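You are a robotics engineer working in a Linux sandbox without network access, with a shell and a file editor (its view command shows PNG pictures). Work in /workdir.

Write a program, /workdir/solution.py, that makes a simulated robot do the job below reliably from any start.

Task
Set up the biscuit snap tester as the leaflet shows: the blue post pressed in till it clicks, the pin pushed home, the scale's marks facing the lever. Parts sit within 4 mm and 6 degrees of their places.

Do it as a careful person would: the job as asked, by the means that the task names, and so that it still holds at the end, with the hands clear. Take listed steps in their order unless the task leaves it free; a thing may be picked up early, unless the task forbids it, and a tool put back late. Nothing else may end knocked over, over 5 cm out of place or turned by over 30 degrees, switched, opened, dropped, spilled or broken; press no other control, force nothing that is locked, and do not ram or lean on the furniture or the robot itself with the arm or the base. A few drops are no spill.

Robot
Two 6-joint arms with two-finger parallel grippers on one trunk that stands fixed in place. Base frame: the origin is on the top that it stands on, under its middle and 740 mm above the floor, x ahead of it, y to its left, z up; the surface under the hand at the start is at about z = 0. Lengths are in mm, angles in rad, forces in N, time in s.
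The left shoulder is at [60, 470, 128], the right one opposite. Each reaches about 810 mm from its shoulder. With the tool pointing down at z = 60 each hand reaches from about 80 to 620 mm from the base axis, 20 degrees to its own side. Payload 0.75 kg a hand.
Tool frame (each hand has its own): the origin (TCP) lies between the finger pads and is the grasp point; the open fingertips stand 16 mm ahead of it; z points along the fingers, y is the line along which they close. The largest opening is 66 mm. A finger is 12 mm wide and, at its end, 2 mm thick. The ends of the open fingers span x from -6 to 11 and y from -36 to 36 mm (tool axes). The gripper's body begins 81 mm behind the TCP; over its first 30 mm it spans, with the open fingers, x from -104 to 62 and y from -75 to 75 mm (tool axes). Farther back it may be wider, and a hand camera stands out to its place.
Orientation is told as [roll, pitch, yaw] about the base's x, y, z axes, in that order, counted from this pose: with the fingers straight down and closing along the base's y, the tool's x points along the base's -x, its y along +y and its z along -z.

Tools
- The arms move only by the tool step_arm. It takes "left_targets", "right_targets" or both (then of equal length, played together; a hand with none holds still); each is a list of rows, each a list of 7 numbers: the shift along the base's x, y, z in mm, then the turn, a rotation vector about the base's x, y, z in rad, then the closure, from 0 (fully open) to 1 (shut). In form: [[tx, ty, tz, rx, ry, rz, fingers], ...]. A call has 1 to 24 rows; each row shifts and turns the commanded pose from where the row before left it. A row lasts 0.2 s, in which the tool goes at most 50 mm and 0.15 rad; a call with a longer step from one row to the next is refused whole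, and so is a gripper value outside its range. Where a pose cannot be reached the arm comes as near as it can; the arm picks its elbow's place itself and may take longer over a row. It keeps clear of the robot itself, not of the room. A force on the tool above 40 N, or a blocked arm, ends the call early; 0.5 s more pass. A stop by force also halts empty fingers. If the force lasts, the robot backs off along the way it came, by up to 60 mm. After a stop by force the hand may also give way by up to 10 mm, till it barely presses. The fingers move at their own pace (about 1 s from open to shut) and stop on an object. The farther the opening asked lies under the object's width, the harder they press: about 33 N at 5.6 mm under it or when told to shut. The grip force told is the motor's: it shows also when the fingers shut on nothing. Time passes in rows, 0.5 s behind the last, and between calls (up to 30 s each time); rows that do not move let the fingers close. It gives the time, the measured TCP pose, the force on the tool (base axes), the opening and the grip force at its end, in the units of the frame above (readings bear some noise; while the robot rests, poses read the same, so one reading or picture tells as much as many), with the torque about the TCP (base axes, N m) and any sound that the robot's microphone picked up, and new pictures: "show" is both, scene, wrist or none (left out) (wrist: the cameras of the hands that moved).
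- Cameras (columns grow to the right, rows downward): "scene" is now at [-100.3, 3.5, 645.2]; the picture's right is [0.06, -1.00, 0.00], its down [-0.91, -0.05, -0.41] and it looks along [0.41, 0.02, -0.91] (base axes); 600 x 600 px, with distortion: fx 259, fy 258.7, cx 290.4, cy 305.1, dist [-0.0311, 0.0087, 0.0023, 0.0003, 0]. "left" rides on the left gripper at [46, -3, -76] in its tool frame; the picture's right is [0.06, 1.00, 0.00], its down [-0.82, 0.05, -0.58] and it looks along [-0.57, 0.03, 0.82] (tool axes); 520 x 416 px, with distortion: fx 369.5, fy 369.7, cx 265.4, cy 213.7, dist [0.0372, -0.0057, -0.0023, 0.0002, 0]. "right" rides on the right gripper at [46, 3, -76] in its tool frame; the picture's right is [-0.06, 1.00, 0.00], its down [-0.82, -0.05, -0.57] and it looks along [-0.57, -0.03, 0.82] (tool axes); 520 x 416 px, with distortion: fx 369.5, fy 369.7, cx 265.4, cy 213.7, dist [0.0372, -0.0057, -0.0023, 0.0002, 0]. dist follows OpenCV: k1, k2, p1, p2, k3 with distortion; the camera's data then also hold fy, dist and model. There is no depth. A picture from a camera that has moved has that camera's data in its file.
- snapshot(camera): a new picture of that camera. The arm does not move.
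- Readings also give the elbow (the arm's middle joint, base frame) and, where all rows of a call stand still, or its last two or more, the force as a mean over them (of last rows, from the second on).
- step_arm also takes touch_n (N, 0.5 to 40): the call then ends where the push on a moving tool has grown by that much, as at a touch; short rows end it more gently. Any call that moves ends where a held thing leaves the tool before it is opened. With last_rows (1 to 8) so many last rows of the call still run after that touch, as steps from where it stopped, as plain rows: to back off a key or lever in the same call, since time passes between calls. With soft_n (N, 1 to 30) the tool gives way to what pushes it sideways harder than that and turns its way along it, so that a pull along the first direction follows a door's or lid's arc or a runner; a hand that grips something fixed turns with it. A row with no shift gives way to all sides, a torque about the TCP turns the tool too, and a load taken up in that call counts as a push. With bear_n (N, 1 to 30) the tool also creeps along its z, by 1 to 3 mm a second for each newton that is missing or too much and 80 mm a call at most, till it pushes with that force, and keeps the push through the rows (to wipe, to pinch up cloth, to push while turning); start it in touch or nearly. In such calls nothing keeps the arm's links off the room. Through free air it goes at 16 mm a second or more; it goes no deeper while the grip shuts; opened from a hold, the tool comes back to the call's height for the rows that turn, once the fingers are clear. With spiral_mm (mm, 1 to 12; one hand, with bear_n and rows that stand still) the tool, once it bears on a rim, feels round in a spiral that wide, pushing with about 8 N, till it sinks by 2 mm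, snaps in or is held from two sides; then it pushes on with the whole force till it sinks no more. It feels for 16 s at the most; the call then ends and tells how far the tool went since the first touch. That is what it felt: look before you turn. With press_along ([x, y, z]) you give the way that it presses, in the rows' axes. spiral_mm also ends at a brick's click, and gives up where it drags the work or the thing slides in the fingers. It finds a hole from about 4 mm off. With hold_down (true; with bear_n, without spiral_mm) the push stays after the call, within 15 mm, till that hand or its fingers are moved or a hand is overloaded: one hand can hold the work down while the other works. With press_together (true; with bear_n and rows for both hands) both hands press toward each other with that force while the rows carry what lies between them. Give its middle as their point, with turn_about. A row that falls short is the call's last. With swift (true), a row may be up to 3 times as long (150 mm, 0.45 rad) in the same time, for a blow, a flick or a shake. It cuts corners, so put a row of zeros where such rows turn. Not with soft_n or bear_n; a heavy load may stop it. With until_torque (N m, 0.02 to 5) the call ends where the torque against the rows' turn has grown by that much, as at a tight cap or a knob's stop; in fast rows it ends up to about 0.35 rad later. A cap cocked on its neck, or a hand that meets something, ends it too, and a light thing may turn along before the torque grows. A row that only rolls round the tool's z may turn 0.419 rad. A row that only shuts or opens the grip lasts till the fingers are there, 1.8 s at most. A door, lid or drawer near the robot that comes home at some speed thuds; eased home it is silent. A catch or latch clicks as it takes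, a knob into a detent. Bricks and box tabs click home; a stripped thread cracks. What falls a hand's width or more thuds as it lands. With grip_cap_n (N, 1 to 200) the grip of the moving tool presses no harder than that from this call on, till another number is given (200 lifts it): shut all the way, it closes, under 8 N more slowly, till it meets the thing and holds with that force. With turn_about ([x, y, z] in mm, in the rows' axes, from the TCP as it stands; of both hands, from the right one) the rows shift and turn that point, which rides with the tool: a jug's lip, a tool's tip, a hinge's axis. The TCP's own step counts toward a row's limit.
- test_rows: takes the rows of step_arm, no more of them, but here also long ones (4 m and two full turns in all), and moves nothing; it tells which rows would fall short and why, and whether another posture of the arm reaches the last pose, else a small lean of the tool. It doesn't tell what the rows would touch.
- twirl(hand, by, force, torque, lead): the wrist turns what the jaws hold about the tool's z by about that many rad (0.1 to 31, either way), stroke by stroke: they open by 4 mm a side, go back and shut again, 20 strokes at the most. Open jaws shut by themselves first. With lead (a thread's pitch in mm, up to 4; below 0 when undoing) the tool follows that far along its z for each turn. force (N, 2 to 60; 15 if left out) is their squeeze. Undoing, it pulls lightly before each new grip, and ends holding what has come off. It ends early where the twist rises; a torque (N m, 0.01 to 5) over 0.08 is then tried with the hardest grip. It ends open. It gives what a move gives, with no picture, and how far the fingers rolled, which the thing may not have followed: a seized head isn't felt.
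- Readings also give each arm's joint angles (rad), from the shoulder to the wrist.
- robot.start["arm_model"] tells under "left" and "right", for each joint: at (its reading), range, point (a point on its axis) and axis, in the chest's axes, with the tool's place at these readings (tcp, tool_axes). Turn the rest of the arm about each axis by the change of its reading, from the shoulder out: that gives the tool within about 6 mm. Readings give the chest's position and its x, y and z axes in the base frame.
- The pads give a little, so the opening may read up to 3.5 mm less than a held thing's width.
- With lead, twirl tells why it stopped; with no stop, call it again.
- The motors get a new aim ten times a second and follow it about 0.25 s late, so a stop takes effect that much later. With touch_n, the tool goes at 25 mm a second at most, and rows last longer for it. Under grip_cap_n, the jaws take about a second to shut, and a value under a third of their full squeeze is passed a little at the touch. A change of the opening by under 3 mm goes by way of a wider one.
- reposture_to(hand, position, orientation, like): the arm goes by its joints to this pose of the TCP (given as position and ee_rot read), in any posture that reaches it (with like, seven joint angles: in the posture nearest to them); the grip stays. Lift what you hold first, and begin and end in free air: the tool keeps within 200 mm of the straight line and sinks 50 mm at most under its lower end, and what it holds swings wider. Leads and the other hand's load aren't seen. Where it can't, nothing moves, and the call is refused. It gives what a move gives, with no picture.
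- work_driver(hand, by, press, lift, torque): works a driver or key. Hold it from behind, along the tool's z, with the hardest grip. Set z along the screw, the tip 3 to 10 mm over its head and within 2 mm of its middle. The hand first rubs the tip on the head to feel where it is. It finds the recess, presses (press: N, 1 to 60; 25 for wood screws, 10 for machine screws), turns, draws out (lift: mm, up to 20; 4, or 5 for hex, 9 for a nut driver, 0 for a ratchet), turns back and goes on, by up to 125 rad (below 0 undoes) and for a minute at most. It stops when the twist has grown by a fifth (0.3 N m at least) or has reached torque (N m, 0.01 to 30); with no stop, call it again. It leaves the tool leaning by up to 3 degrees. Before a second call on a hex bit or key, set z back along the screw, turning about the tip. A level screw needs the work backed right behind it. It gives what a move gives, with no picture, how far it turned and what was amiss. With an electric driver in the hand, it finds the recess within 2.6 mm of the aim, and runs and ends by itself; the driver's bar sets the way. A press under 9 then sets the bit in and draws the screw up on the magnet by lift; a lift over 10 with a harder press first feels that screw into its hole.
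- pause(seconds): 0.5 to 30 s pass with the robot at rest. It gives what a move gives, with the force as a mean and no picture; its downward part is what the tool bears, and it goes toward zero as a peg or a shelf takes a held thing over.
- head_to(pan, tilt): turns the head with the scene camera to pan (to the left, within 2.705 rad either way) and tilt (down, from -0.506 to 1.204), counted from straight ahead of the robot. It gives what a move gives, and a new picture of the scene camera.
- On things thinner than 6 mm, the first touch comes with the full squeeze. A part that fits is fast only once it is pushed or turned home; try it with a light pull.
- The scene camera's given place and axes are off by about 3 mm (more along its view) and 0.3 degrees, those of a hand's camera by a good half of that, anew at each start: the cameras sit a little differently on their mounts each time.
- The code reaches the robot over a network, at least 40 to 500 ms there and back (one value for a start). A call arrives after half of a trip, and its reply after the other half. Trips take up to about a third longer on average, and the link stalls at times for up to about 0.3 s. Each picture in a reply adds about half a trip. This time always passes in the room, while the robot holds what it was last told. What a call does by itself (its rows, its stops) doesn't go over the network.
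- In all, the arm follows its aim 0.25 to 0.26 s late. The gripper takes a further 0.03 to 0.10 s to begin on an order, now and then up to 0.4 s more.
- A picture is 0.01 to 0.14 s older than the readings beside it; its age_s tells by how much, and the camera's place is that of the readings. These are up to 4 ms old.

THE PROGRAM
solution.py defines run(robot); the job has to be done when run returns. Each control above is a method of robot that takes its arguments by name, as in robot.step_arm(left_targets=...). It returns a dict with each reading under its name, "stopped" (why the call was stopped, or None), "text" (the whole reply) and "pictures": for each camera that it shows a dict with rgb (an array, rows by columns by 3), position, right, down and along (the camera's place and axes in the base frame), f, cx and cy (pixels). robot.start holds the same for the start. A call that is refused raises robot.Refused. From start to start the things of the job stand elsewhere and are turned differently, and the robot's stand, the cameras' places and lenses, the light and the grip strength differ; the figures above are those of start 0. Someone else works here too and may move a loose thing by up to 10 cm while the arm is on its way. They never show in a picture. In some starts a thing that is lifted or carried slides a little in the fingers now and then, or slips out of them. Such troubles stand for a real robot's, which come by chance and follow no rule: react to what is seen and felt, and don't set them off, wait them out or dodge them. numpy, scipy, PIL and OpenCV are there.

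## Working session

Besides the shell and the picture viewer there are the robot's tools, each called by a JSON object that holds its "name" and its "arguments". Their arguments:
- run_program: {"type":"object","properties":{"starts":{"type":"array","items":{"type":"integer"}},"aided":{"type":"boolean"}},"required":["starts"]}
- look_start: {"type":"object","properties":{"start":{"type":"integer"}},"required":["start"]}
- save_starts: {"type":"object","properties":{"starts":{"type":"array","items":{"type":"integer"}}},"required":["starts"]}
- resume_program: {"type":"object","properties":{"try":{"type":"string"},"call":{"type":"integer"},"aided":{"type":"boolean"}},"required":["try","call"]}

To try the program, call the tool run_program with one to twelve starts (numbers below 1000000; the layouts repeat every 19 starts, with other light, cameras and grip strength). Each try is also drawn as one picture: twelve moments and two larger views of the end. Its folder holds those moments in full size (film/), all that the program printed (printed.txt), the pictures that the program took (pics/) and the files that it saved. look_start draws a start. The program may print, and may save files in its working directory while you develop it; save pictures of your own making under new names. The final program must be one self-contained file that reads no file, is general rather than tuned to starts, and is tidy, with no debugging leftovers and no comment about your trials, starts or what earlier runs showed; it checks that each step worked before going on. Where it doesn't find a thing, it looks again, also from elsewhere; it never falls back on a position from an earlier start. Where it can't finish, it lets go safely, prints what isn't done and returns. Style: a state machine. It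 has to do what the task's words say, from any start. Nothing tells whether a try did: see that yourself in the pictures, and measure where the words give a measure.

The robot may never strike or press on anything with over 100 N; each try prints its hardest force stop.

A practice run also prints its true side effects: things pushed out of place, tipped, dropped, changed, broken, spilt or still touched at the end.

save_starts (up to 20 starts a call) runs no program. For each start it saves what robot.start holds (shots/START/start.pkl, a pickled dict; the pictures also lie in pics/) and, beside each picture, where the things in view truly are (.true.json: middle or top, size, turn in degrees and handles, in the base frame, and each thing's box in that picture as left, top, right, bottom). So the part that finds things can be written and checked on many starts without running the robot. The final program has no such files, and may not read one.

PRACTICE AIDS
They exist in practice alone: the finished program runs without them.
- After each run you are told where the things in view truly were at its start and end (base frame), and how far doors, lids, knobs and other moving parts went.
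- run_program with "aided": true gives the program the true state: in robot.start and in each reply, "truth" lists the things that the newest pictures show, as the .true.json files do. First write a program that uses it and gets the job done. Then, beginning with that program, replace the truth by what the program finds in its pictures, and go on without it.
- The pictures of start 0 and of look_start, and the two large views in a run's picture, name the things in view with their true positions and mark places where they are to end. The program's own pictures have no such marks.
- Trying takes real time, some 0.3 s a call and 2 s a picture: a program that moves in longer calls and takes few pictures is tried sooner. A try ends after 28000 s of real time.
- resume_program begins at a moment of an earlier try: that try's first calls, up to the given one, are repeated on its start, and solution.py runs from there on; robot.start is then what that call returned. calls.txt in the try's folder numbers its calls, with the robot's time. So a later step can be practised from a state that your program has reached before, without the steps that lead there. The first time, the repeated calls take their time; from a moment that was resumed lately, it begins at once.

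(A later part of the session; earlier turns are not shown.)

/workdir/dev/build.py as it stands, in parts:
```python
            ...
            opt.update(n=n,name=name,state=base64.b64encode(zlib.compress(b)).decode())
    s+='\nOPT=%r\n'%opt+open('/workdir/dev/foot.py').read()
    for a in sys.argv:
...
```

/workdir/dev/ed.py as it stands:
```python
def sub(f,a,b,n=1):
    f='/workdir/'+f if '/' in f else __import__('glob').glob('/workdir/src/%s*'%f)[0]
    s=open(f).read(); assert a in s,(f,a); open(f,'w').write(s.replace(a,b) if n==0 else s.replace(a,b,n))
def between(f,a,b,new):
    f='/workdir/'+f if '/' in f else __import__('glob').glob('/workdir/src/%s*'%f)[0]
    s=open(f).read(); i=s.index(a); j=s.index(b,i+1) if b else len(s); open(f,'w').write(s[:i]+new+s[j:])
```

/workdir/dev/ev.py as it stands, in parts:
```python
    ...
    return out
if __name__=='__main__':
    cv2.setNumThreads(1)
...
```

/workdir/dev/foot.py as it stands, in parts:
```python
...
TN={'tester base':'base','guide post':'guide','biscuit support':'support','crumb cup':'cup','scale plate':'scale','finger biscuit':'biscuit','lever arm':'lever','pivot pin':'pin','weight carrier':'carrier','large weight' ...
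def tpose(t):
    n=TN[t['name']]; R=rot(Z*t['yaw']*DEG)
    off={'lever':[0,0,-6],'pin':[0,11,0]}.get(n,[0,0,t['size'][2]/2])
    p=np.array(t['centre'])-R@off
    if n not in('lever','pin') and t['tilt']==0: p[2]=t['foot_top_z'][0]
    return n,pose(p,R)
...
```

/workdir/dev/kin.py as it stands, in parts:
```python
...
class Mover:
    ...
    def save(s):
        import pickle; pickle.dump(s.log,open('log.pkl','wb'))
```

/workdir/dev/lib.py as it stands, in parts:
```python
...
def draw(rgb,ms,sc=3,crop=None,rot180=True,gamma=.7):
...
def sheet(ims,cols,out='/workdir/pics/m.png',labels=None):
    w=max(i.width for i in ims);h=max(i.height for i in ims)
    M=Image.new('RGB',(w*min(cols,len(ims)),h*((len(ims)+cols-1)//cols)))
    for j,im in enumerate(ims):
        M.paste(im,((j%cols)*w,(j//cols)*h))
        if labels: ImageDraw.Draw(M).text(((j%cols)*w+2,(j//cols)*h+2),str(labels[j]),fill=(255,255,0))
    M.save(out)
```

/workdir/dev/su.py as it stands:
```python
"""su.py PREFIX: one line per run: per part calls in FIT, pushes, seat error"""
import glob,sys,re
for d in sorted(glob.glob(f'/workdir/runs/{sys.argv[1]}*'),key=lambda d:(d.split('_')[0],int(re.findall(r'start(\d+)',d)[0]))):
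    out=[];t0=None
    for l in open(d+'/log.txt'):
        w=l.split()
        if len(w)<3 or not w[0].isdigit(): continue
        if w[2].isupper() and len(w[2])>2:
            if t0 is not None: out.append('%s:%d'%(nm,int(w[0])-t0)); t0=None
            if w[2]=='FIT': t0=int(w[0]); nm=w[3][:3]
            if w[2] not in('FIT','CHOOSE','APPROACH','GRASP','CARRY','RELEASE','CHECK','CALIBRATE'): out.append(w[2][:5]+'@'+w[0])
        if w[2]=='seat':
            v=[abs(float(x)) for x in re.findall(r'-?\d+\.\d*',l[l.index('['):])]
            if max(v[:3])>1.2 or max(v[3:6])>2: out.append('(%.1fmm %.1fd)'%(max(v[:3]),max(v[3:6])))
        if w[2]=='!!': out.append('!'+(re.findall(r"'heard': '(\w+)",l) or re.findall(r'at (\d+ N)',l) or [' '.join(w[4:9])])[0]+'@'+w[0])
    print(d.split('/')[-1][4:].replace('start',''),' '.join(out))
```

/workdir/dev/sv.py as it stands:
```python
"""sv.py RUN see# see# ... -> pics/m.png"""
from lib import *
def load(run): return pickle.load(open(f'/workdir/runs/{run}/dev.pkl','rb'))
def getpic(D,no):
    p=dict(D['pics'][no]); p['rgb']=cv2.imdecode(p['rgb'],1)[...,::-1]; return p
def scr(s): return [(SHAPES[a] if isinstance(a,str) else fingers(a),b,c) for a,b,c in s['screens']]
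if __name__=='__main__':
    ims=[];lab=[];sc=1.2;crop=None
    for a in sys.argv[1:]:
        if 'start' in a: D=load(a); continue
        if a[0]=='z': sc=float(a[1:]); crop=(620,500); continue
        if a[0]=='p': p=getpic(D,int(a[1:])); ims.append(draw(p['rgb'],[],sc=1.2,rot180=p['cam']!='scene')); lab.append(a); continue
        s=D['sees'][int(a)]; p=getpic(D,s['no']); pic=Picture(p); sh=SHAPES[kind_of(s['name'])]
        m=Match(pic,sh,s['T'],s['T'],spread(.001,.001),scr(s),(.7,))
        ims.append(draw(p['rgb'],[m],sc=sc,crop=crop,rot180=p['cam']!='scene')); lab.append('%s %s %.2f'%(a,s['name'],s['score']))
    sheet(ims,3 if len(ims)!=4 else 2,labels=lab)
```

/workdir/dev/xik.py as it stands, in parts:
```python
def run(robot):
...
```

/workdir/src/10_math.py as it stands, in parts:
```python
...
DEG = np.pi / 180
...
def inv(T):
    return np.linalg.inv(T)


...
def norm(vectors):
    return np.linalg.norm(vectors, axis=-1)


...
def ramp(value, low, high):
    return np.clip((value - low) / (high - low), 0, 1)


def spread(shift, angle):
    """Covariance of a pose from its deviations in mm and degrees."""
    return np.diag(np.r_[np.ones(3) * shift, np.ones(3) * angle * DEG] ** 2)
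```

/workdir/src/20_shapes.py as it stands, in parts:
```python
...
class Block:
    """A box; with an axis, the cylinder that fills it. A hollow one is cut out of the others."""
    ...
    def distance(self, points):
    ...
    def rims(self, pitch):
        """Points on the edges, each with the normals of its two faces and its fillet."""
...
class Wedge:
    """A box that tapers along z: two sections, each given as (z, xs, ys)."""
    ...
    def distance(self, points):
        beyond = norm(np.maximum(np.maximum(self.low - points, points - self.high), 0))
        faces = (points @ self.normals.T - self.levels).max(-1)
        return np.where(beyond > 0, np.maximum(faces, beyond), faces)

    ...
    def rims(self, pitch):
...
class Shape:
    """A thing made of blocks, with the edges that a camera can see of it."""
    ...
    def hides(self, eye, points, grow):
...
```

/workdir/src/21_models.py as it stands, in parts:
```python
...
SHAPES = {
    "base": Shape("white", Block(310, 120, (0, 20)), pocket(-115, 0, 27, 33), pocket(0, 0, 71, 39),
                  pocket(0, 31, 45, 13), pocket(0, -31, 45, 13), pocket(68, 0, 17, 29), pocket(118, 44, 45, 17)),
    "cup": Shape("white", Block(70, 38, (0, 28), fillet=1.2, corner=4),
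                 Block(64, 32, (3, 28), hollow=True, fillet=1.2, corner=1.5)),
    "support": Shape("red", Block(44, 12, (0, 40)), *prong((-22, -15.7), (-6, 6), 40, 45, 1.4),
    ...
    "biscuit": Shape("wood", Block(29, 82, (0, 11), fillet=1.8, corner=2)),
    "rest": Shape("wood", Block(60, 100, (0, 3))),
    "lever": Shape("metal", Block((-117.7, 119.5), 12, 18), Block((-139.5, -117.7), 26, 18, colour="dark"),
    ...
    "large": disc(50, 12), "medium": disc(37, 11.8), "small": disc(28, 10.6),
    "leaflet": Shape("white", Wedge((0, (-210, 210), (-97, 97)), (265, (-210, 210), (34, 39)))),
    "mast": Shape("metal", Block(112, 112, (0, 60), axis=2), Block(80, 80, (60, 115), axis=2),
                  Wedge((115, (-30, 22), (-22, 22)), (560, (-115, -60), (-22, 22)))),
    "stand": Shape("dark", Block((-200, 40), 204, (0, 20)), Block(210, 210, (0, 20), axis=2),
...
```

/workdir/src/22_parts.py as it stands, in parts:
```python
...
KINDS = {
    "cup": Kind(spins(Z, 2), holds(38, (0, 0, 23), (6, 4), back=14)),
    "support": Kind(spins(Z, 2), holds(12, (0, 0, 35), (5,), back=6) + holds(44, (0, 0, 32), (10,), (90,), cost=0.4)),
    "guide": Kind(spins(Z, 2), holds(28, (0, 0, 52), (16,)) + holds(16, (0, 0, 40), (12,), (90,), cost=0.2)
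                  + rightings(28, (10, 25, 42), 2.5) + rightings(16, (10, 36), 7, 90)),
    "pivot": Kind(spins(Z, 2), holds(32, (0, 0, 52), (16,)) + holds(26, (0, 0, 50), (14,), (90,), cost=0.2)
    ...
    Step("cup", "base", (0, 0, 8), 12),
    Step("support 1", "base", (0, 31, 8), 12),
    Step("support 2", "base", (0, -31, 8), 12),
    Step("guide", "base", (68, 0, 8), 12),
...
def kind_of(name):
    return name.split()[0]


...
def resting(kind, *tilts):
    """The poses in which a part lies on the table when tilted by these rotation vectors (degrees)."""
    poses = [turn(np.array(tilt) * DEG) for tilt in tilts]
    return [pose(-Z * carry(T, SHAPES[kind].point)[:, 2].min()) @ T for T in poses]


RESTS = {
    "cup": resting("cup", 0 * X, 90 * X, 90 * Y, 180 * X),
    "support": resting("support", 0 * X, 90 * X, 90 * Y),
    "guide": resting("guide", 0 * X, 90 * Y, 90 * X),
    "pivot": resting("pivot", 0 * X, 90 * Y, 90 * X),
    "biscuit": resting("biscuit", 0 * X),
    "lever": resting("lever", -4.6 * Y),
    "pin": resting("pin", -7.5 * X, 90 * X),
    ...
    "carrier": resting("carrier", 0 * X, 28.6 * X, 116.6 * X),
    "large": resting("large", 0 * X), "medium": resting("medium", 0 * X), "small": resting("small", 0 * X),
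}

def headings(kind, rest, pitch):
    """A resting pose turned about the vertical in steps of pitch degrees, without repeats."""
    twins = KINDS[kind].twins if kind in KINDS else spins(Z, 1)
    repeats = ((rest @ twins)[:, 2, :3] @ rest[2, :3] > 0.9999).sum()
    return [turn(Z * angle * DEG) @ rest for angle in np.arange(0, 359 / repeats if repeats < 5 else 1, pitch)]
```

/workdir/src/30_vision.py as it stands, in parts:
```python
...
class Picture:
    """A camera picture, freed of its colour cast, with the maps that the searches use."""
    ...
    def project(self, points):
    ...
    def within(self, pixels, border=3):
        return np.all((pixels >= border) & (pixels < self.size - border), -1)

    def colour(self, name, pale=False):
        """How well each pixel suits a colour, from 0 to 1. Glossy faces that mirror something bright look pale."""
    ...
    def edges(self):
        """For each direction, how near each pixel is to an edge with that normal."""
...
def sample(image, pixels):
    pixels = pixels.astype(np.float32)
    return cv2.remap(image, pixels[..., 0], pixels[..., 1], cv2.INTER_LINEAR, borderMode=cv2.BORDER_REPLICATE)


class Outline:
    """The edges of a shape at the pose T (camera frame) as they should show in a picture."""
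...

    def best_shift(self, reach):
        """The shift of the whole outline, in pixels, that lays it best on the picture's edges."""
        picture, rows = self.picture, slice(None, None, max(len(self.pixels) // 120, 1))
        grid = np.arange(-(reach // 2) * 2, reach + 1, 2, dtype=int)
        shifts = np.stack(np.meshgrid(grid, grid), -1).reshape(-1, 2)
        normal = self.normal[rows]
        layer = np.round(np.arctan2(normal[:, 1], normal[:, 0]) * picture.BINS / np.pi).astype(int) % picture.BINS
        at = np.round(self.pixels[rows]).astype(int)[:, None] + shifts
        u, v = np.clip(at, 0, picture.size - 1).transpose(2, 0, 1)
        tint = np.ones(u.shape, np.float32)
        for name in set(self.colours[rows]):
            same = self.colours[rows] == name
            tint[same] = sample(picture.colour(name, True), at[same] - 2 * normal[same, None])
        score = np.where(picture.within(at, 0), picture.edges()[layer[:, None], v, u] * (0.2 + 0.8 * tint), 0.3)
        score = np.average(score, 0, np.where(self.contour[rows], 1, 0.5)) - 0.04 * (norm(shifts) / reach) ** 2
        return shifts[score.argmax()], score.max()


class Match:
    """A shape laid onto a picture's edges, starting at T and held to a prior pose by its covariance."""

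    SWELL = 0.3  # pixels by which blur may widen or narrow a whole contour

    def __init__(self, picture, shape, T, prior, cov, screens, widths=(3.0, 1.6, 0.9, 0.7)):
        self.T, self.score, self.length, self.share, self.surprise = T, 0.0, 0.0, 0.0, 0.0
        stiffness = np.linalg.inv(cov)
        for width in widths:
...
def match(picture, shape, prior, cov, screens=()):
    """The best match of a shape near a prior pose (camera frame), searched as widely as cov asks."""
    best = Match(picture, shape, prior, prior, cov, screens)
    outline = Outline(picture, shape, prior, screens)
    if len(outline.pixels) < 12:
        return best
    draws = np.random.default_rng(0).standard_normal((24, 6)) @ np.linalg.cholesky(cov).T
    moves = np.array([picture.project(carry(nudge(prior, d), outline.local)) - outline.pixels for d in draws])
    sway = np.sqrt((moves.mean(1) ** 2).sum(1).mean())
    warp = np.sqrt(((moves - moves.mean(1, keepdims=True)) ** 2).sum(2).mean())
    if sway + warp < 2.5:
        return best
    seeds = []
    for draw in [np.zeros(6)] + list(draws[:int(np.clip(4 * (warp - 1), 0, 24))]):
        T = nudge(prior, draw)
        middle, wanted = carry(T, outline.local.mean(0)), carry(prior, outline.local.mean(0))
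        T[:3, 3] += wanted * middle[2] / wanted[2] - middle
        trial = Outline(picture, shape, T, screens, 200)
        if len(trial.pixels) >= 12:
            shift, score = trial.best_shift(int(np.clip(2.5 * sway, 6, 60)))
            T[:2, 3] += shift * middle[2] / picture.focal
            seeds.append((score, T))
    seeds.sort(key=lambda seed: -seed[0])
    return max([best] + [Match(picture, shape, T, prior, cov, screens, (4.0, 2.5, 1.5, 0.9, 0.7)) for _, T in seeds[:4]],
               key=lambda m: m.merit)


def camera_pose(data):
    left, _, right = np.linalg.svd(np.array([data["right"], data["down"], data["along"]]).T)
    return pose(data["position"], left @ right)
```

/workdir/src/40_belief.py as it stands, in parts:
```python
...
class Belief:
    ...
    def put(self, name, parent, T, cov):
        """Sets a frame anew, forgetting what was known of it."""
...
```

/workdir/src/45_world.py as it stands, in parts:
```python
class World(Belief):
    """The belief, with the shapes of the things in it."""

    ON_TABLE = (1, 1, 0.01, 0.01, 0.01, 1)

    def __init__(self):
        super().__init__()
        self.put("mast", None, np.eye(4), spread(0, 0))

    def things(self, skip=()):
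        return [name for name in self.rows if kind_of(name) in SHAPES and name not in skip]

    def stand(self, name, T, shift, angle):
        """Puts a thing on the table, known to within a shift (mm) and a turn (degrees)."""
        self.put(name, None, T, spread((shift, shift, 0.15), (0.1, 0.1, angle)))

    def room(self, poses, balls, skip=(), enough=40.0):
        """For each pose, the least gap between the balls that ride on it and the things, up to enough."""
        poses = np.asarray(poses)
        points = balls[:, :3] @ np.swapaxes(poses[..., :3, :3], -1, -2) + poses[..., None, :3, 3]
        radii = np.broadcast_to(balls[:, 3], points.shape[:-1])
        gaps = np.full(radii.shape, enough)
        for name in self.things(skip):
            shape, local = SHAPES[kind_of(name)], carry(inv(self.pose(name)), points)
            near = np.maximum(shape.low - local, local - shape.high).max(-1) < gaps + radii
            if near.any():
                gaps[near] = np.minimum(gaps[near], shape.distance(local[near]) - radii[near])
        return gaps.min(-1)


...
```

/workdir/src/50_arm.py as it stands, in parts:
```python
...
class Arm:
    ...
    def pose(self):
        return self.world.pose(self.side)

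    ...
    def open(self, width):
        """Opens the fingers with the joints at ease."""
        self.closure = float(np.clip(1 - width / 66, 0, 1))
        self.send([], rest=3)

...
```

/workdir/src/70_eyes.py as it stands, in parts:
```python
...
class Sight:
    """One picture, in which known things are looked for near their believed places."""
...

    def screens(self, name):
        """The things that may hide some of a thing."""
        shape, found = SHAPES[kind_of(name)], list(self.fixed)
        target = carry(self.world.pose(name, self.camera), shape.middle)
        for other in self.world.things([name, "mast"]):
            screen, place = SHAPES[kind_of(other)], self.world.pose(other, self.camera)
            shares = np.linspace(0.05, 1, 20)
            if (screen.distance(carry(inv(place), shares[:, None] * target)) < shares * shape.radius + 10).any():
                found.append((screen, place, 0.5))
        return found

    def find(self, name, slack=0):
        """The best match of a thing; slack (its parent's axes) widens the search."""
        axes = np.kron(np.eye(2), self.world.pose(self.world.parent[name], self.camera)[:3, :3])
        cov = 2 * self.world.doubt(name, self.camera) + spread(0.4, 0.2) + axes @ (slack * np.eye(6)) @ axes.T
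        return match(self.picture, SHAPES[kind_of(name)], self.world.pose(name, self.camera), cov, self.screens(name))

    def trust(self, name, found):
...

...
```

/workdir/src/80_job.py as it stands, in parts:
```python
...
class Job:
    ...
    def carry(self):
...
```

View /workdir/pics/m.png

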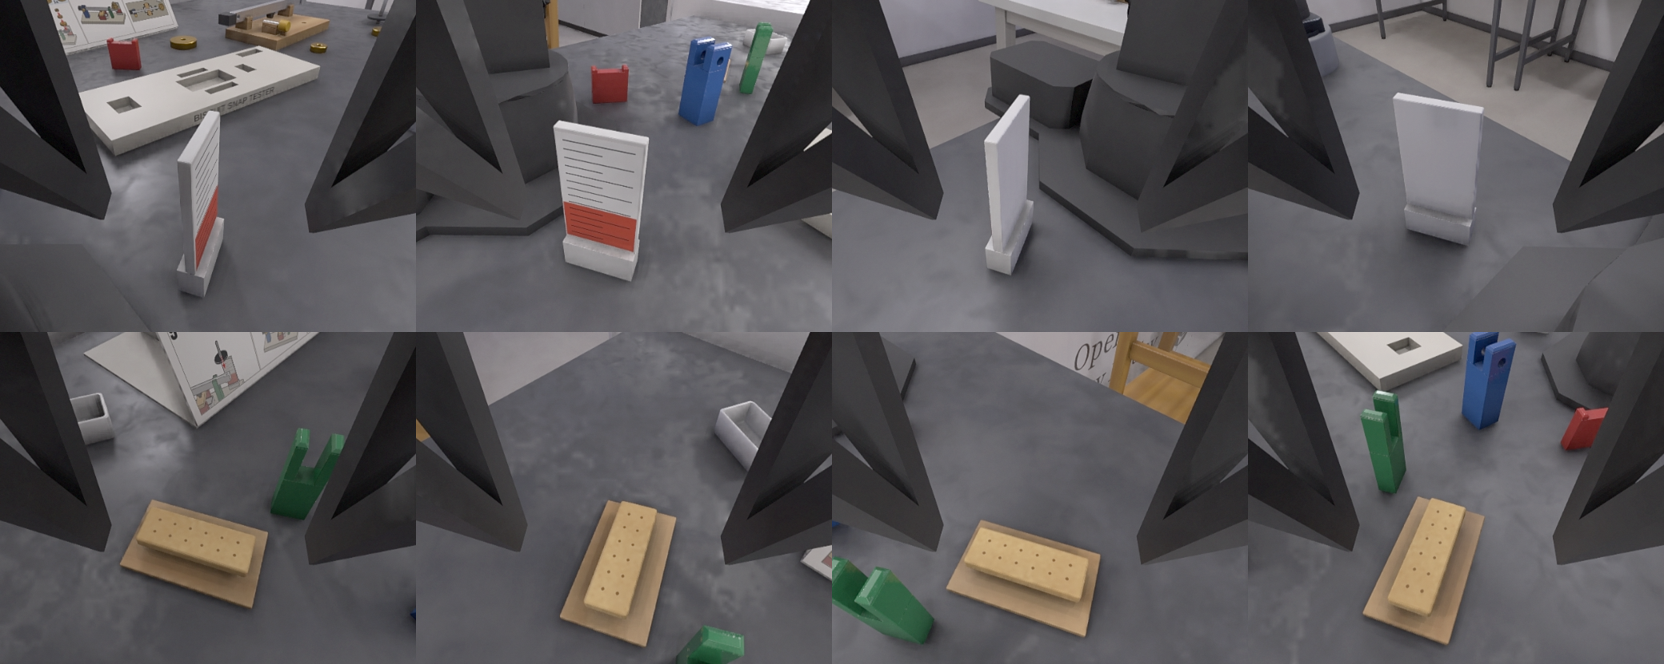

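```bash
cd /workdir && python3 - <<'E'
import sys; sys.path.insert(0,'/workdir/dev')
from ed import *
between('30','    def best_shift(self, reach):','class Match:','''    def best_shift(self, axes, reach):
        """The shift in the plane of two axes (camera frame, mm) that lays the outline best on the edges, and its score."""
        picture, rows = self.picture, slice(None, None, max(len(self.pixels) // 100, 1))
        points, normal, colours = carry(self.T, self.local[rows]), self.normal[rows], self.colours[rows]
        pitch = 2 * points[:, 2].mean() / picture.focal[0]
        count = int(np.clip(reach / pitch, 3, 30))
        shifts = np.array(list(product(range(-count, count + 1), repeat=2))) @ axes * pitch
        at = picture.project((points[:, None] + shifts).astype(np.float32))
        layer = np.round(np.arctan2(normal[:, 1], normal[:, 0]) * picture.BINS / np.pi).astype(int) % picture.BINS
        u, v = np.clip(at + 0.5, 0, picture.size - 1).astype(int).transpose(2, 0, 1)
        tint = np.ones(u.shape, np.float32)
        for name in set(colours):
            same = colours == name
            tint[same] = sample(picture.colour(name, True), at[same] - 1.5 * normal[same, None])
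        score = np.where(picture.within(at, 0), picture.edges()[layer[:, None], v, u] * (0.2 + 0.8 * tint), 0.3)
        score = np.average(score, 0, np.where(self.contour[rows], 1, 0.5)) - 0.04 * (norm(shifts) / count / pitch) ** 2
        return shifts[score.argmax()], score.max()


''')
sub('30','''            shift, score = trial.best_shift(int(np.clip(2.5 * sway, 6, 60)))
            T[:2, 3] += shift * middle[2] / picture.focal
            seeds.append((score, T))''','''            shift, score = trial.best_shift(np.array([X, Y]), 2.5 * sway * middle[2] / picture.focal[0])
            seeds.append((score, pose(shift) @ T))''')
sub('21','''    "rest": Shape("wood", Block(60, 100, (0, 3))),''','''    "rest": Shape("wood", Block(60, 100, (0, 3)), Block(16, 56, (3, 13))),''')
s=open('/workdir/src/21_models.py').read()
s+='''CRADLES = {"holder": {"lever": (3.5, 35, 43), "pin": (-65, -42, 34)}, "rest": {"biscuit": (0, 0, 13.3)}}
RED_BAND = np.array(list(product(range(-15, 16, 6), [-3], (30, 35, 40))))  # on the scale's marked side


def laden(cradle):
    """The shape of a cradle with its parts on it."""
    blocks = [Block(*zip(b.low + place, b.high + place), b.axis, colour=b.colour or SHAPES[part].colour)
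              for part, place in CRADLES[cradle].items() for b in SHAPES[part].solids]
    return Shape(SHAPES[cradle].colour, *SHAPES[cradle].solids, *blocks)

'''
open('/workdir/src/21_models.py','w').write(s.replace('}\n\nCRADLES','}\nCRADLES'))
sub('22','''    "large": resting("large", 0 * X), "medium": resting("medium", 0 * X), "small": resting("small", 0 * X),
}''','''}
RESTS.update({kind: [np.eye(4)] for kind in SHAPES if kind not in RESTS})''')
sub('22','''    "biscuit": resting("biscuit", 0 * X),\n''','')
sub('45','''    def stand(self''','''    def forget(self, name):
        self.missing.add(name)

    def stand(self''')
sub('45','''        super().__init__()
''','''        super().__init__()
        self.missing = set()
''')
sub('45','and name not in skip]','and name not in skip and name not in self.missing]')
sub('45','''(0.1, 0.1, angle)))
''','''(0.1, 0.1, angle)))
        self.missing.discard(name)
''')
E
cat > src/75_search.py <<'E'

class Search:
    """A picture laid flat on the table, in which things are sought by their colour and their outline."""

    CELL = 3.0
    TABLE = np.stack(np.meshgrid(np.arange(-190, 700, CELL), np.arange(-620, 620, CELL), [0], indexing="ij"), -1)[:, :, 0]

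    def __init__(self, sight):
        self.sight, self.world, self.picture = sight, sight.world, sight.picture
        self.eye = self.world.pose(sight.camera)
        local = carry(inv(self.eye), self.TABLE)
        self.pixels = self.picture.project(local)
        self.shown = self.picture.within(self.pixels) & (local[..., 2] > 20)
        for screen, place, _ in sight.fixed:
            self.shown &= ~self.shadow(screen, self.eye @ place, 12)
        light = sample(self.picture.rgb, self.pixels).mean(-1)
        usual = np.median(light[self.shown]) if self.shown.any() else 0
        table = cv2.medianBlur(np.where(self.shown, light, usual).clip(0, 255).astype(np.uint8), 91)
        self.bright = ramp((light + 10) / (np.minimum(table, 1.6 * usual) + 10), 1.15, 1.5)

    def shadow(self, shape, T, grow=0):
        """The cells of the table that a shape hides."""
        mask, eye = np.zeros(self.TABLE.shape[:2], np.uint8), self.eye[:3, 3]
        for block in shape.solids:
            points = carry(T, [rim[0] for rim in block.rims(8)])
            flat = eye + (points - eye) / np.maximum(1 - points[:, 2:] / eye[2], 0.08)
            cells = (flat - self.TABLE[0, 0])[:, 1::-1] / self.CELL
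            cv2.fillConvexPoly(mask, cv2.convexHull(np.round(8 * cells).astype(np.int32)), 1, shift=3)
        return cv2.dilate(mask, cv2.getStructuringElement(cv2.MORPH_ELLIPSE, (2 * int(grow / self.CELL) + 1,) * 2)) > 0

    def evidence(self, colour):
        """How much each cell looks like a thing of this colour."""
        suits = sample(self.picture.colour(colour), self.pixels)
        if colour in Picture.HUES:
            return suits
        if colour == "white":
            return suits * self.bright
        return suits * ramp(sample(self.picture.edges().max(0), self.pixels), 0.25, 0.5)

    def blobs(self, evidence, size, most):
        """The places on the table with the most evidence for a thing of this radius."""
        blurred = [cv2.GaussianBlur(evidence.astype(np.float32), (0, 0), k * size / self.CELL, borderType=cv2.BORDER_CONSTANT)
                   for k in (0.45, 0.9)]
        peaks = blurred[0] - 0.7 * blurred[1]
        for _ in range(most):
            cell = np.unravel_index(peaks.argmax(), peaks.shape)
            if peaks[cell] < 0.04:
                return
            yield self.TABLE[cell]
            peaks[norm(self.TABLE - self.TABLE[cell]) < 1.1 * size] = 0

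    def guesses(self, kind, shape, blob):
        """Resting poses (camera frame) at which a thing would hide that place, the likeliest first."""
        back, eye, found = inv(self.eye), self.eye[:3, 3], []
        pitch = np.clip(5 * norm(blob - eye) / (shape.radius * self.picture.focal[0]) / DEG, 4, 18)
        for number, rest in enumerate(RESTS[kind]):
            height = carry(rest, shape.middle)[2]
            height += self.world.floor(blob + (eye - blob) * (height + 10) / eye[2]) if kind in KINDS else 0
            for T in headings(kind, rest, pitch):
                T = back @ pose(blob + (eye - blob) * height / eye[2] - carry(T, shape.middle)) @ T
                outline = Outline(self.picture, shape, T, self.sight.fixed, 200)
                if len(outline.pixels) >= 12:
                    shift, score = outline.best_shift(back[:3, :2].T, (0.6 if kind == "leaflet" else 0.35) * shape.radius)
                    found.append((score - 0.02 * (number > 0), number, pose(shift) @ T))
        return [guess[1:] for guess in sorted(found, key=lambda guess: -guess[0])]

    def filled(self, shape, T, evidence, clear):
        """How well the evidence fills a shape's shadow and keeps out of its surroundings."""
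        inside, around = self.shadow(shape, T) & clear, self.shadow(shape, T, 6 + 0.15 * shape.radius) & clear
        return 2 * evidence[inside].sum() / (inside.sum() + evidence[around].sum() + 1e-6)

    def find(self, name, shape=None, least=0.62):
        """Whether a thing shows anywhere in the picture. If so, it is believed there."""
        world, sight, kind = self.world, self.sight, kind_of(name)
        shape, clear, best = shape or SHAPES[kind], self.shown.copy(), (least, None)
        for other in world.things([name]):
            if kind not in KINDS or other not in World.FLOORS or SHAPES[other].colour == shape.colour or shape.colour == "dark":
                clear &= ~self.shadow(SHAPES[kind_of(other)], world.pose(other), 6)
        evidence = self.evidence(shape.colour) * clear
        if kind == "scale":
            evidence = np.maximum(evidence, self.evidence("red") * clear)
        for blob in self.blobs(evidence, shape.radius, 2 if shape.radius > 100 else 5):
            for rank, (number, T) in enumerate(self.guesses(kind, shape, blob)[:6]):
                axes = np.kron(np.eye(2), self.eye[:3, :3].T)
                cov = axes @ spread((6, 6, 1.5), (0.5, 0.5, 8)) @ axes.T
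                found = Match(self.picture, shape, T, T, cov, sight.screens(name, shape, T))
                merit = found.merit - 0.03 * (number > 0) - 0.3 * ramp(found.share, 0.6, 0.2)
                if shape.colour not in ("dark", "metal"):
                    merit -= 0.6 * max(0.9 - self.filled(shape, self.eye @ found.T, evidence, clear), 0)
                if merit > best[0]:
                    best = merit, found
                if merit < best[0] - 0.25 and rank:
                    break
        self.merit, found = best
        if found:
            world.stand(name, upright(kind, self.eye @ found.T, world), 10, 15)
            sight.trust(name, found)
        return found is not None

E
python3 - <<'E'
import sys; sys.path.insert(0,'/workdir/dev')
from ed import *
sub('75','''best = merit, found''','''best = merit, found, T''')
sub('75','''(least, None)''','''(least, None, None)''')
sub('75','''self.merit, found = best''','''self.merit, found, T = best''')
sub('75','''upright(kind, self.eye @ found.T, world)''','''self.eye @ T''')
between('70','    def screens(self, name):','        for other in','''    def screens(self, name, shape, T):
        """The things that may hide some of a thing."""
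        target, found = carry(T, shape.middle), list(self.fixed)
''')
sub('70','''        return match(self.picture, SHAPES[kind_of(name)], self.world.pose(name, self.camera), cov, self.screens(name))''','''        shape, T = SHAPES[kind_of(name)], self.world.pose(name, self.camera)
        return match(self.picture, shape, T, cov, self.screens(name, shape, T))''')
sub('45','''    ON_TABLE = (1, 1, 0.01, 0.01, 0.01, 1)''','''    FLOORS = ("base", "holder", "rest")  # flat things that a part may come to lie on''')
sub('45','''    def room(self''','''    def floor(self, point):
        """The height of what a part would lie on at this place."""
        boards = [(SHAPES[name].solids[0], self.pose(name)) for name in self.things() if name in self.FLOORS]
        return max([0] + [board.high[2] for board, T in boards if board.distance(carry(inv(T), (*point[:2], 1))) < 0])

    def room(self''')
E
cat > dev/se.py <<'E'
"""se.py RUNGLOB: scene search on survey pictures vs truth"""
from sv import *
import json
from multiprocessing import Pool
ORDER=['leaflet','base','holder','rest','cup','scale','pivot','guide','support 1','support 2','large','medium','small','carrier']
def truth(S):
    th={}
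    for f in glob.glob(f'/workdir/shots/{S%19}/pics/*.true.json'):
        for t in json.load(open(f))['things']:
            if t['name'] in TN: th[tuple(t['centre'])]=t
    return th
def one(run):
    D=load(run); no=[k for k,p in enumerate(D['pics']) if p['cam']=='scene'][1]; p=getpic(D,no); S=int(run.split('start')[1])
    th=truth(S); th.update({tuple(t['centre']):t for t in p['truth'] or [] if t['name'] in TN})
    w=World()
    for s in(1,-1): w.put('stand %d'%s,None,pose((60,470*s,0)),spread(0,0))
    w.put('scene',None,camera_pose(p),spread(3,.3)); si=Sight(w,'scene',p); t0=time.process_time(); out=[]; ms=[]
    se=Search(si)
    for n in ORDER:
        t=time.process_time(); ok=se.find(n,laden(n) if n in CRADLES else None,least=.3)
        if not ok: out.append(n+' NONE'); continue
        for part,pl in CRADLES.get(n,{}).items(): w.put(part,n,pose(pl),spread(1,1))
        T=w.pose(n); c=[(norm((tpose(t)[1][:2,3] if t['tilt']==0 else np.array(t['centre'][:2]))-(T[:2,3] if t['tilt']==0 else carry(T,SHAPES[kind_of(n)].middle)[:2])),k,t) for k,t in enumerate(th.values()) if TN[t['name']]==kind_of(n)]
        s=n[:3]+'%d'%(se.merit*100)
        if c:
            d,_,t=min(c); per=360 if n in('base','holder','leaflet') else 180
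            dy=(np.arctan2(T[1,0],T[0,0])/DEG-t['yaw']+per/2)%per-per/2 if n not in('large','medium','small','carrier') else 0; dt=np.arccos(T[2,2].clip(-1,1))/DEG-t['tilt']
            if d>8 or abs(dy)>6 or abs(dt)>6: s+='(%.0fmm %.0f %.0f)'%(d,dy,dt)
        out.append(s); ms.append(Outline(si.picture,SHAPES[kind_of(n)],w.pose(n,'scene')))
    draw(p['rgb'],ms,sc=2,rot180=False).crop((0,240,1200,1000)).save(f'/tmp/se{S}.png')
    return '%d %.0fs '%(S,time.process_time()-t0)+' '.join(out)
if __name__=='__main__':
    cv2.setNumThreads(1)
    for l in Pool(2).imap(one,[os.path.basename(d) for a in sys.argv[1:] for d in sorted(glob.glob(f'/workdir/runs/{a}'))]): print(l,flush=True)
E
export OMP_NUM_THREADS=1 OPENBLAS_NUM_THREADS=1; time python3 dev/se.py '009*' 008_start11 008_start12
```

```text
0 36s lea51 bas76 hol84 res69 cup93 sca82 piv80 gui83 sup89 sup85 lar78 med70 sma57 car63(191mm 0 117)
1 34s lea58 bas90 hol82 res81 cup93(3mm -0 180) sca81 piv80 gui82 sup92(24mm -71 90) sup84 lar76 med37(297mm 0 0) sma76 car84
10 39s lea67 bas86 hol83 res80 cup90(7mm 0 180) sca88 piv78 gui79 sup89 sup86 lar75 med82 small NONE car85
13 40s lea46(13mm -13 0) bas90(11mm -0 0) hol63 res83(14mm -1 0) cup87(11mm 1 180) scale NONE piv80(11mm 0 0) gui90(10mm 0 0) sup84(12mm -0 0) sup77(12mm 2 0) lar82 med72(8mm 0 0) sma75 car62(761mm 0 89)
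14 36s lea40(24mm 151 0) bas92(9mm 0 0) hol82 res86(12mm 0 0) cup91(9mm -0 180) sca92 piv89(9mm -1 0) gui85 sup87(8mm -0 0) sup86 lar79 med81 sma40(533mm 0 0) car81
2 36s lea65(10mm 1 0) bas91 hol73 res87 cup89(4mm 1 180) sca87 piv77 gui88 sup87 sup85 lar84 med76 sma66 car77(8mm 0 29)
3 40s lea65(12mm 2 0) bas96 hol82 res77(8mm -0 0) cup81 scale NONE piv79 gui88 sup86 sup85 lar88 med72 sma72 car73
4 39s lea70(8mm -2 0) bas93 hol81 res76 cup92(2mm 1 180) scale NONE piv76 gui83 sup80 sup72 lar74 med72 sma44(741mm 0 0) car79(5mm 0 29)
5 33s lea71 bas91 hol76 res87 cup89(3mm 1 180) sca36(689mm 71 94) piv80 gui84 sup90(24mm -40 90) sup89(22mm 24 90) lar76 med81 sma73 car77
6 35s lea42(850mm -178 0) bas94 hol75 res76 cup84 sca81 piv82 gui80 sup94(20mm -43 90) sup88 lar81 med80 sma82 car85
8 36s lea78(14mm 0 0) bas89 hol72 res90 cup90(6mm -1 180) scale NONE piv90 gui79 sup86 sup82(23mm 57 90) lar73 med66 sma72 car83(8mm 0 0)
9 35s lea42(106mm -0 0) bas84 hol82 res88 cup87(4mm -1 180) sca83 piv80 gui81 sup89 sup85(21mm -61 90) lar76 med76 sma75 car82
11 39s lea68(10mm -2 0) bas87 hol79 res78 cup85(4mm 1 180) sca80 piv82 gui78(4mm -7 0) sup85 support 2 NONE large NONE med67 sma71 car81
12 38s lea72(13mm 0 0) bas95(9mm -0 0) hol65 res83(12mm -1 0) cup90(10mm 1 180) sca93(12mm 3 0) piv90(10mm -0 0) gui74(11mm 1 0) sup88(10mm -1 0) sup84(9mm 2 0) lar75(9mm 0 0) med69(9mm 0 0) sma69(9mm 0 0) car65(21mm 0 -1)
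real	4m38.334s
user	8m34.604s
sys	0m4.525s
```

```bash
cd /workdir && python3 - <<'E'
import sys; sys.path.insert(0,'dev')
from lib import *
sheet([Image.open(f'/tmp/se{s}.png').resize((960,608),Image.LANCZOS) for s in(13,14,4,11)],2,labels=(13,14,4,11))
E
```

```text
(no output)
```

View /workdir/pics/m.png

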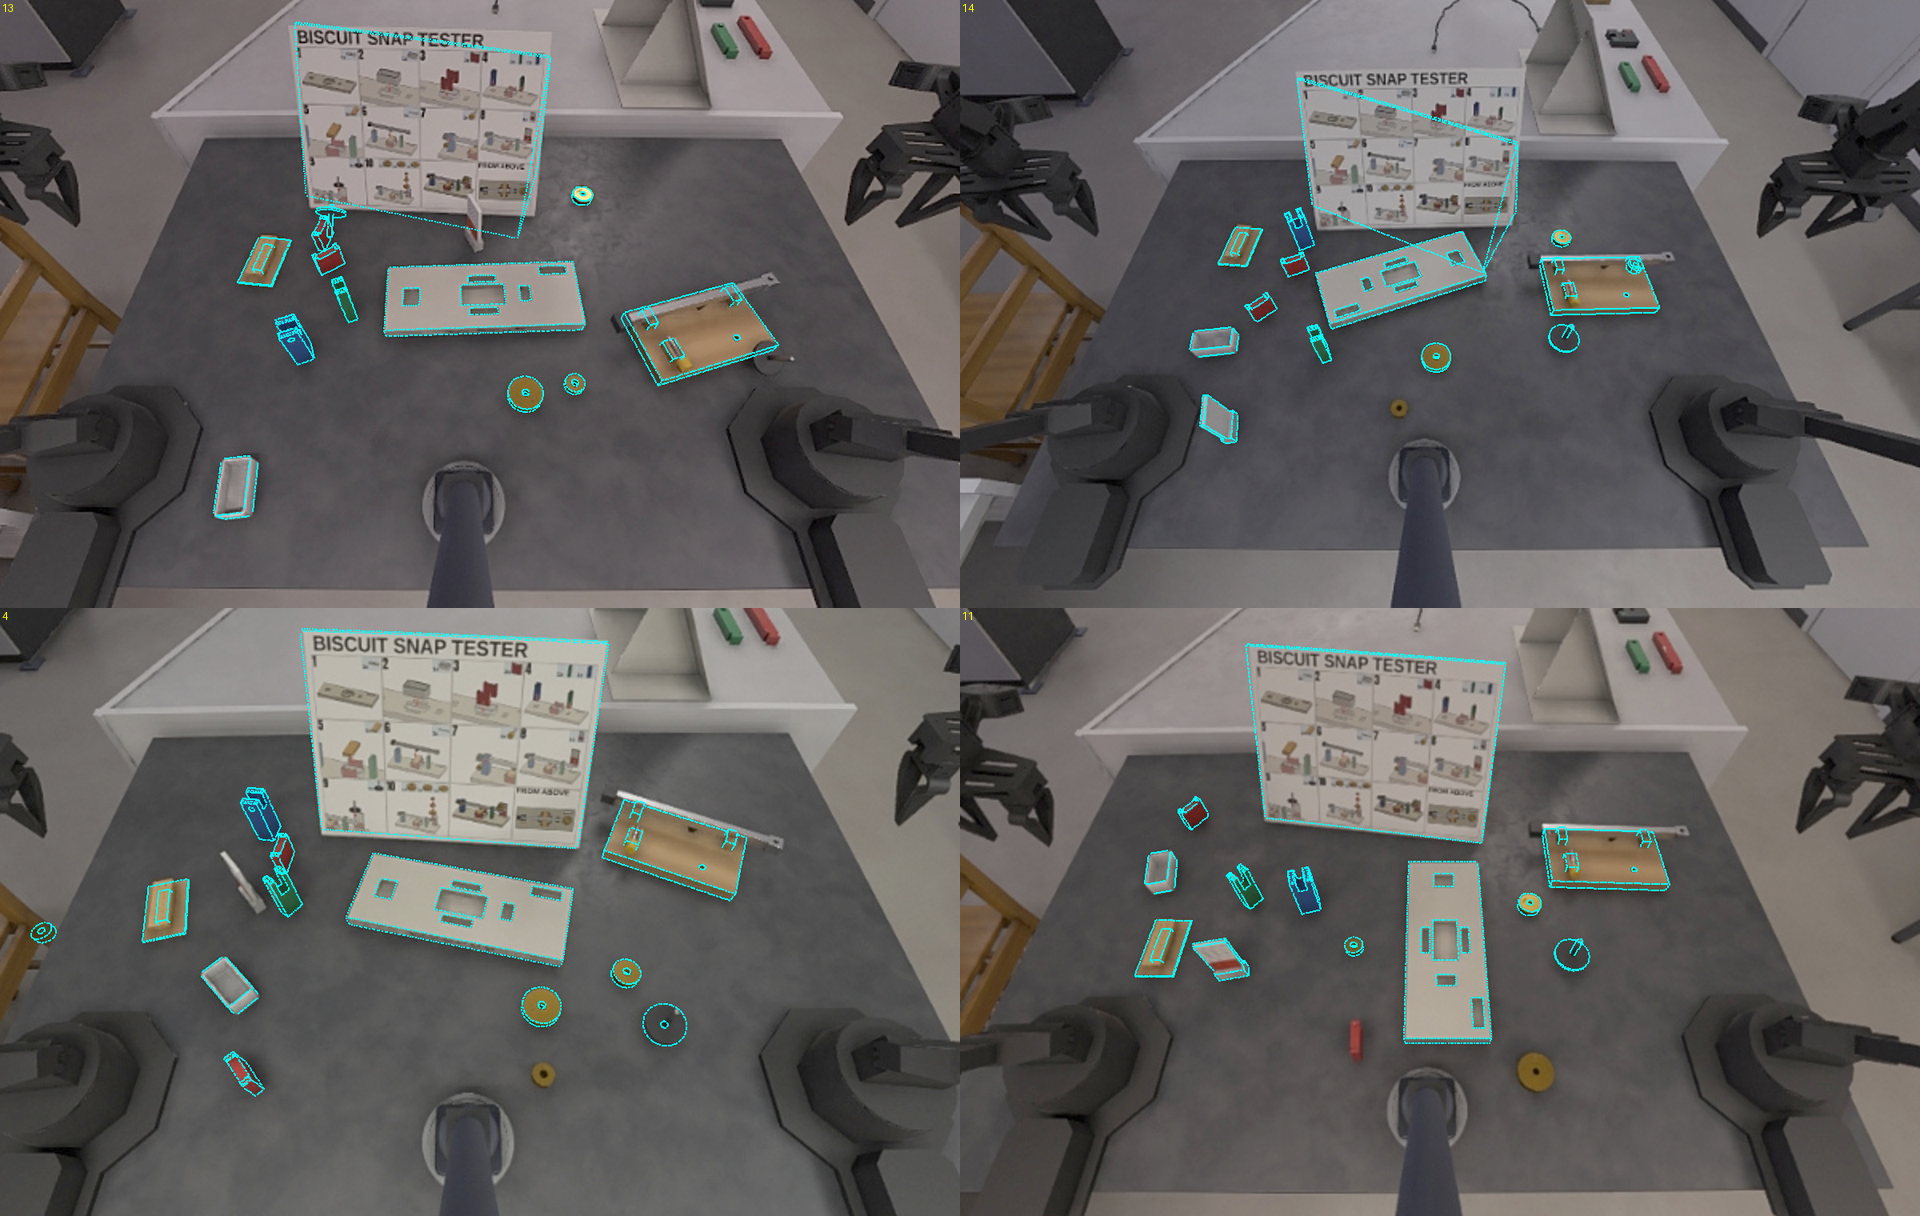

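```bash
cd /workdir && python3 - <<'E'
import sys; sys.path.insert(0,'/workdir/dev')
from ed import *
sub('21','(560, (-115, -60), (-22, 22))','(560, (-150, -100), (-18, 18))')
sub('22','90 * X, 90 * Y, 180 * X)','90 * X, 90 * Y)')
sub('75','peaks[cell] < 0.04','peaks[cell] < 0.015')
sub('75','''        blurred = [cv2.GaussianBlur(evidence.astype(np.float32), (0, 0), k * size / self.CELL, borderType=cv2.BORDER_CONSTANT)
                   for k in (0.45, 0.9)]
        peaks = blurred[0] - 0.7 * blurred[1]''','''        peaks = cv2.GaussianBlur(evidence.astype(np.float32), (0, 0), 0.4 * size / self.CELL, borderType=cv2.BORDER_CONSTANT)
        faint = max(0.02, 0.15 * peaks.max())''')
sub('75','peaks[cell] < 0.015','peaks[cell] < faint')
sub('75','< 1.1 * size] = 0','< min(size, 60 + 0.25 * size)] = 0')
sub('75','(0.6 if kind == "leaflet" else 0.35) * shape.radius','0.55 * shape.radius')
sub('75','2 if shape.radius > 100 else 5','{"dark": 14, "metal": 8}.get(shape.colour, 5)')
sub('75','found.merit - 0.03 * (number > 0)','found.merit - (number > 0) * min(0.02 + 12 / (found.length + 1), 0.12)')
sub('75','''                    break
''','''                    break
            if best[0] > 0.8:
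                break
''')
sub('75','''                T = back @ pose(blob''','''                if kind == "leaflet" and T[0, 1] < 0.7:
                    continue
                T = back @ pose(blob''')
sub('dev/se.py',"'leaflet','base'","'base','leaflet'"); sub('dev/se.py','d>8','d>15')
E
cat > dev/a.py <<'E'
from se import *
P=[]
for S in(2,3,4,5,8,10):
    D=load(f'009_start{S}'); p=getpic(D,3); t=[t for t in truth(S).values() if t['name']=='leaflet']
    if t: P.append((Picture(p),inv(camera_pose(p))@tpose(t[0])[1]))
for f in(-97,-100,-103,-106):
  for w in (208,210,212):
    sh=Shape("white", Wedge((0, (-w, w), (f, 97)), (265, (-w, w), (34, 39))))
    print(f,w,np.array([Match(pic,sh,T,T,spread(8,.7),[]).score for pic,T in P]))
E
export OMP_NUM_THREADS=1 OPENBLAS_NUM_THREADS=1; python3 dev/a.py
```

```text
-97 208 [0.7  0.78 0.86 0.81 0.93]
-97 210 [0.74 0.74 0.87 0.82 0.84]
-97 212 [0.76 0.76 0.82 0.82 0.85]
-100 208 [0.67 0.79 0.84 0.8  0.91]
-100 210 [0.71 0.8  0.86 0.81 0.92]
-100 212 [0.74 0.73 0.85 0.82 0.82]
-103 208 [0.67 0.74 0.8  0.86 0.89]
-103 210 [0.68 0.78 0.84 0.8  0.91]
-103 212 [0.71 0.79 0.85 0.81 0.91]
-106 208 [0.74 0.71 0.77 0.83 0.87]
-106 210 [0.71 0.75 0.81 0.86 0.89]
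-106 212 [0.69 0.78 0.83 0.87 0.89]
```

```bash
cd /workdir && sed -i 's/(-210, 210), (-97, 97)/(-210, 210), (-100, 97)/' src/21_models.py; export OMP_NUM_THREADS=1 OPENBLAS_NUM_THREADS=1; time python3 dev/se.py '009*' 008_start11 008_start12
```

```text
0 34s bas77 lea50 hol84 res69 cup93 sca82 piv80 gui83 sup85 sup89 lar78 med70 sma37(341mm 0 0) car79
1 19s bas90 lea55 hol82 res81 cup87 sca81 piv80 gui81 sup83 sup87 lar76 med78 sma76 car85
10 28s bas86 lea63 hol83 res80 cup89 sca88 piv78 gui79 sup86 sup89 lar75 med82 sma76 car85
13 46s bas90 lea72 hol63 res83 cup87 scale NONE piv80 gui90 sup85 sup77 lar82 med39(863mm 0 0) sma75 car69(505mm 0 -28)
14 25s bas92 lea73 hol82 res86 cup88 scale NONE piv89 gui85 sup87 sup86 lar79 med81 sma76 car81
2 37s bas91 lea65 hol73 res87 cup87 sca87 piv78 gui88 sup87 sup85 lar84 med76 sma66 car80
3 46s bas96 lea72(17mm 0 0) hol82 res77 cup81 scale NONE piv79 gui88 sup86 sup85 lar88 med72 sma72 car73
4 44s bas52(206mm -171 0) lea78 hol81 res76 cup38(437mm -58 90) sca42(155mm -49 94) piv76 gui83 sup80 sup72 lar74 med72 sma74 car79
5 29s bas91 lea73 hol76 res87 cup85 sca30(847mm 68 94) piv80 gui84 sup86 sup86 lar76 med81 sma73 car69
6 48s bas94 lea78 hol75 res76 cup84 sca81 piv82 gui80 sup88 sup90 lar81 med80 sma82 car77
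8 23s bas89 lea85 hol72 res90 cup32(552mm 47 90) sca51(288mm -77 0) piv90 gui79 sup86 sup82 lar73 med66 sma72 car83
9 21s bas84 lea72 hol82 res88 cup84 sca83 piv80 gui81 sup89 sup83 lar76 med76 sma75 car82
11 37s bas87 lea70 hol79 res78 cup83 sca80 piv82 gui78(4mm -7 0) sup85 sup73 lar78 med67 sma71 car81
12 43s bas95 lea73 hol65 res83 cup89 sca93 piv90 gui74 sup88 sup84 lar75 med68 sma69 car69
real	4m17.252s
user	7m55.384s
sys	0m6.279s
```

```bash
cd /workdir && cat > dev/a.py <<'E'
from se import *
ims=[]
for S in(0,4,13):
    D=load(f'009_start{S}'); p=getpic(D,3); w=World(); w.put('scene',None,camera_pose(p),spread(3,.3)); se=Search(Sight(w,'scene',p))
    ims.append(Image.fromarray(sample(se.picture.rgb,se.pixels).clip(0,255).astype(np.uint8)[::-1,::-1]))
    for c in('white','brass','dark'): ims.append(Image.fromarray((255*se.evidence(c)[::-1,::-1]).astype(np.uint8)))
sheet(ims,4)
E
python3 dev/a.py
```

```text
(no output)
```

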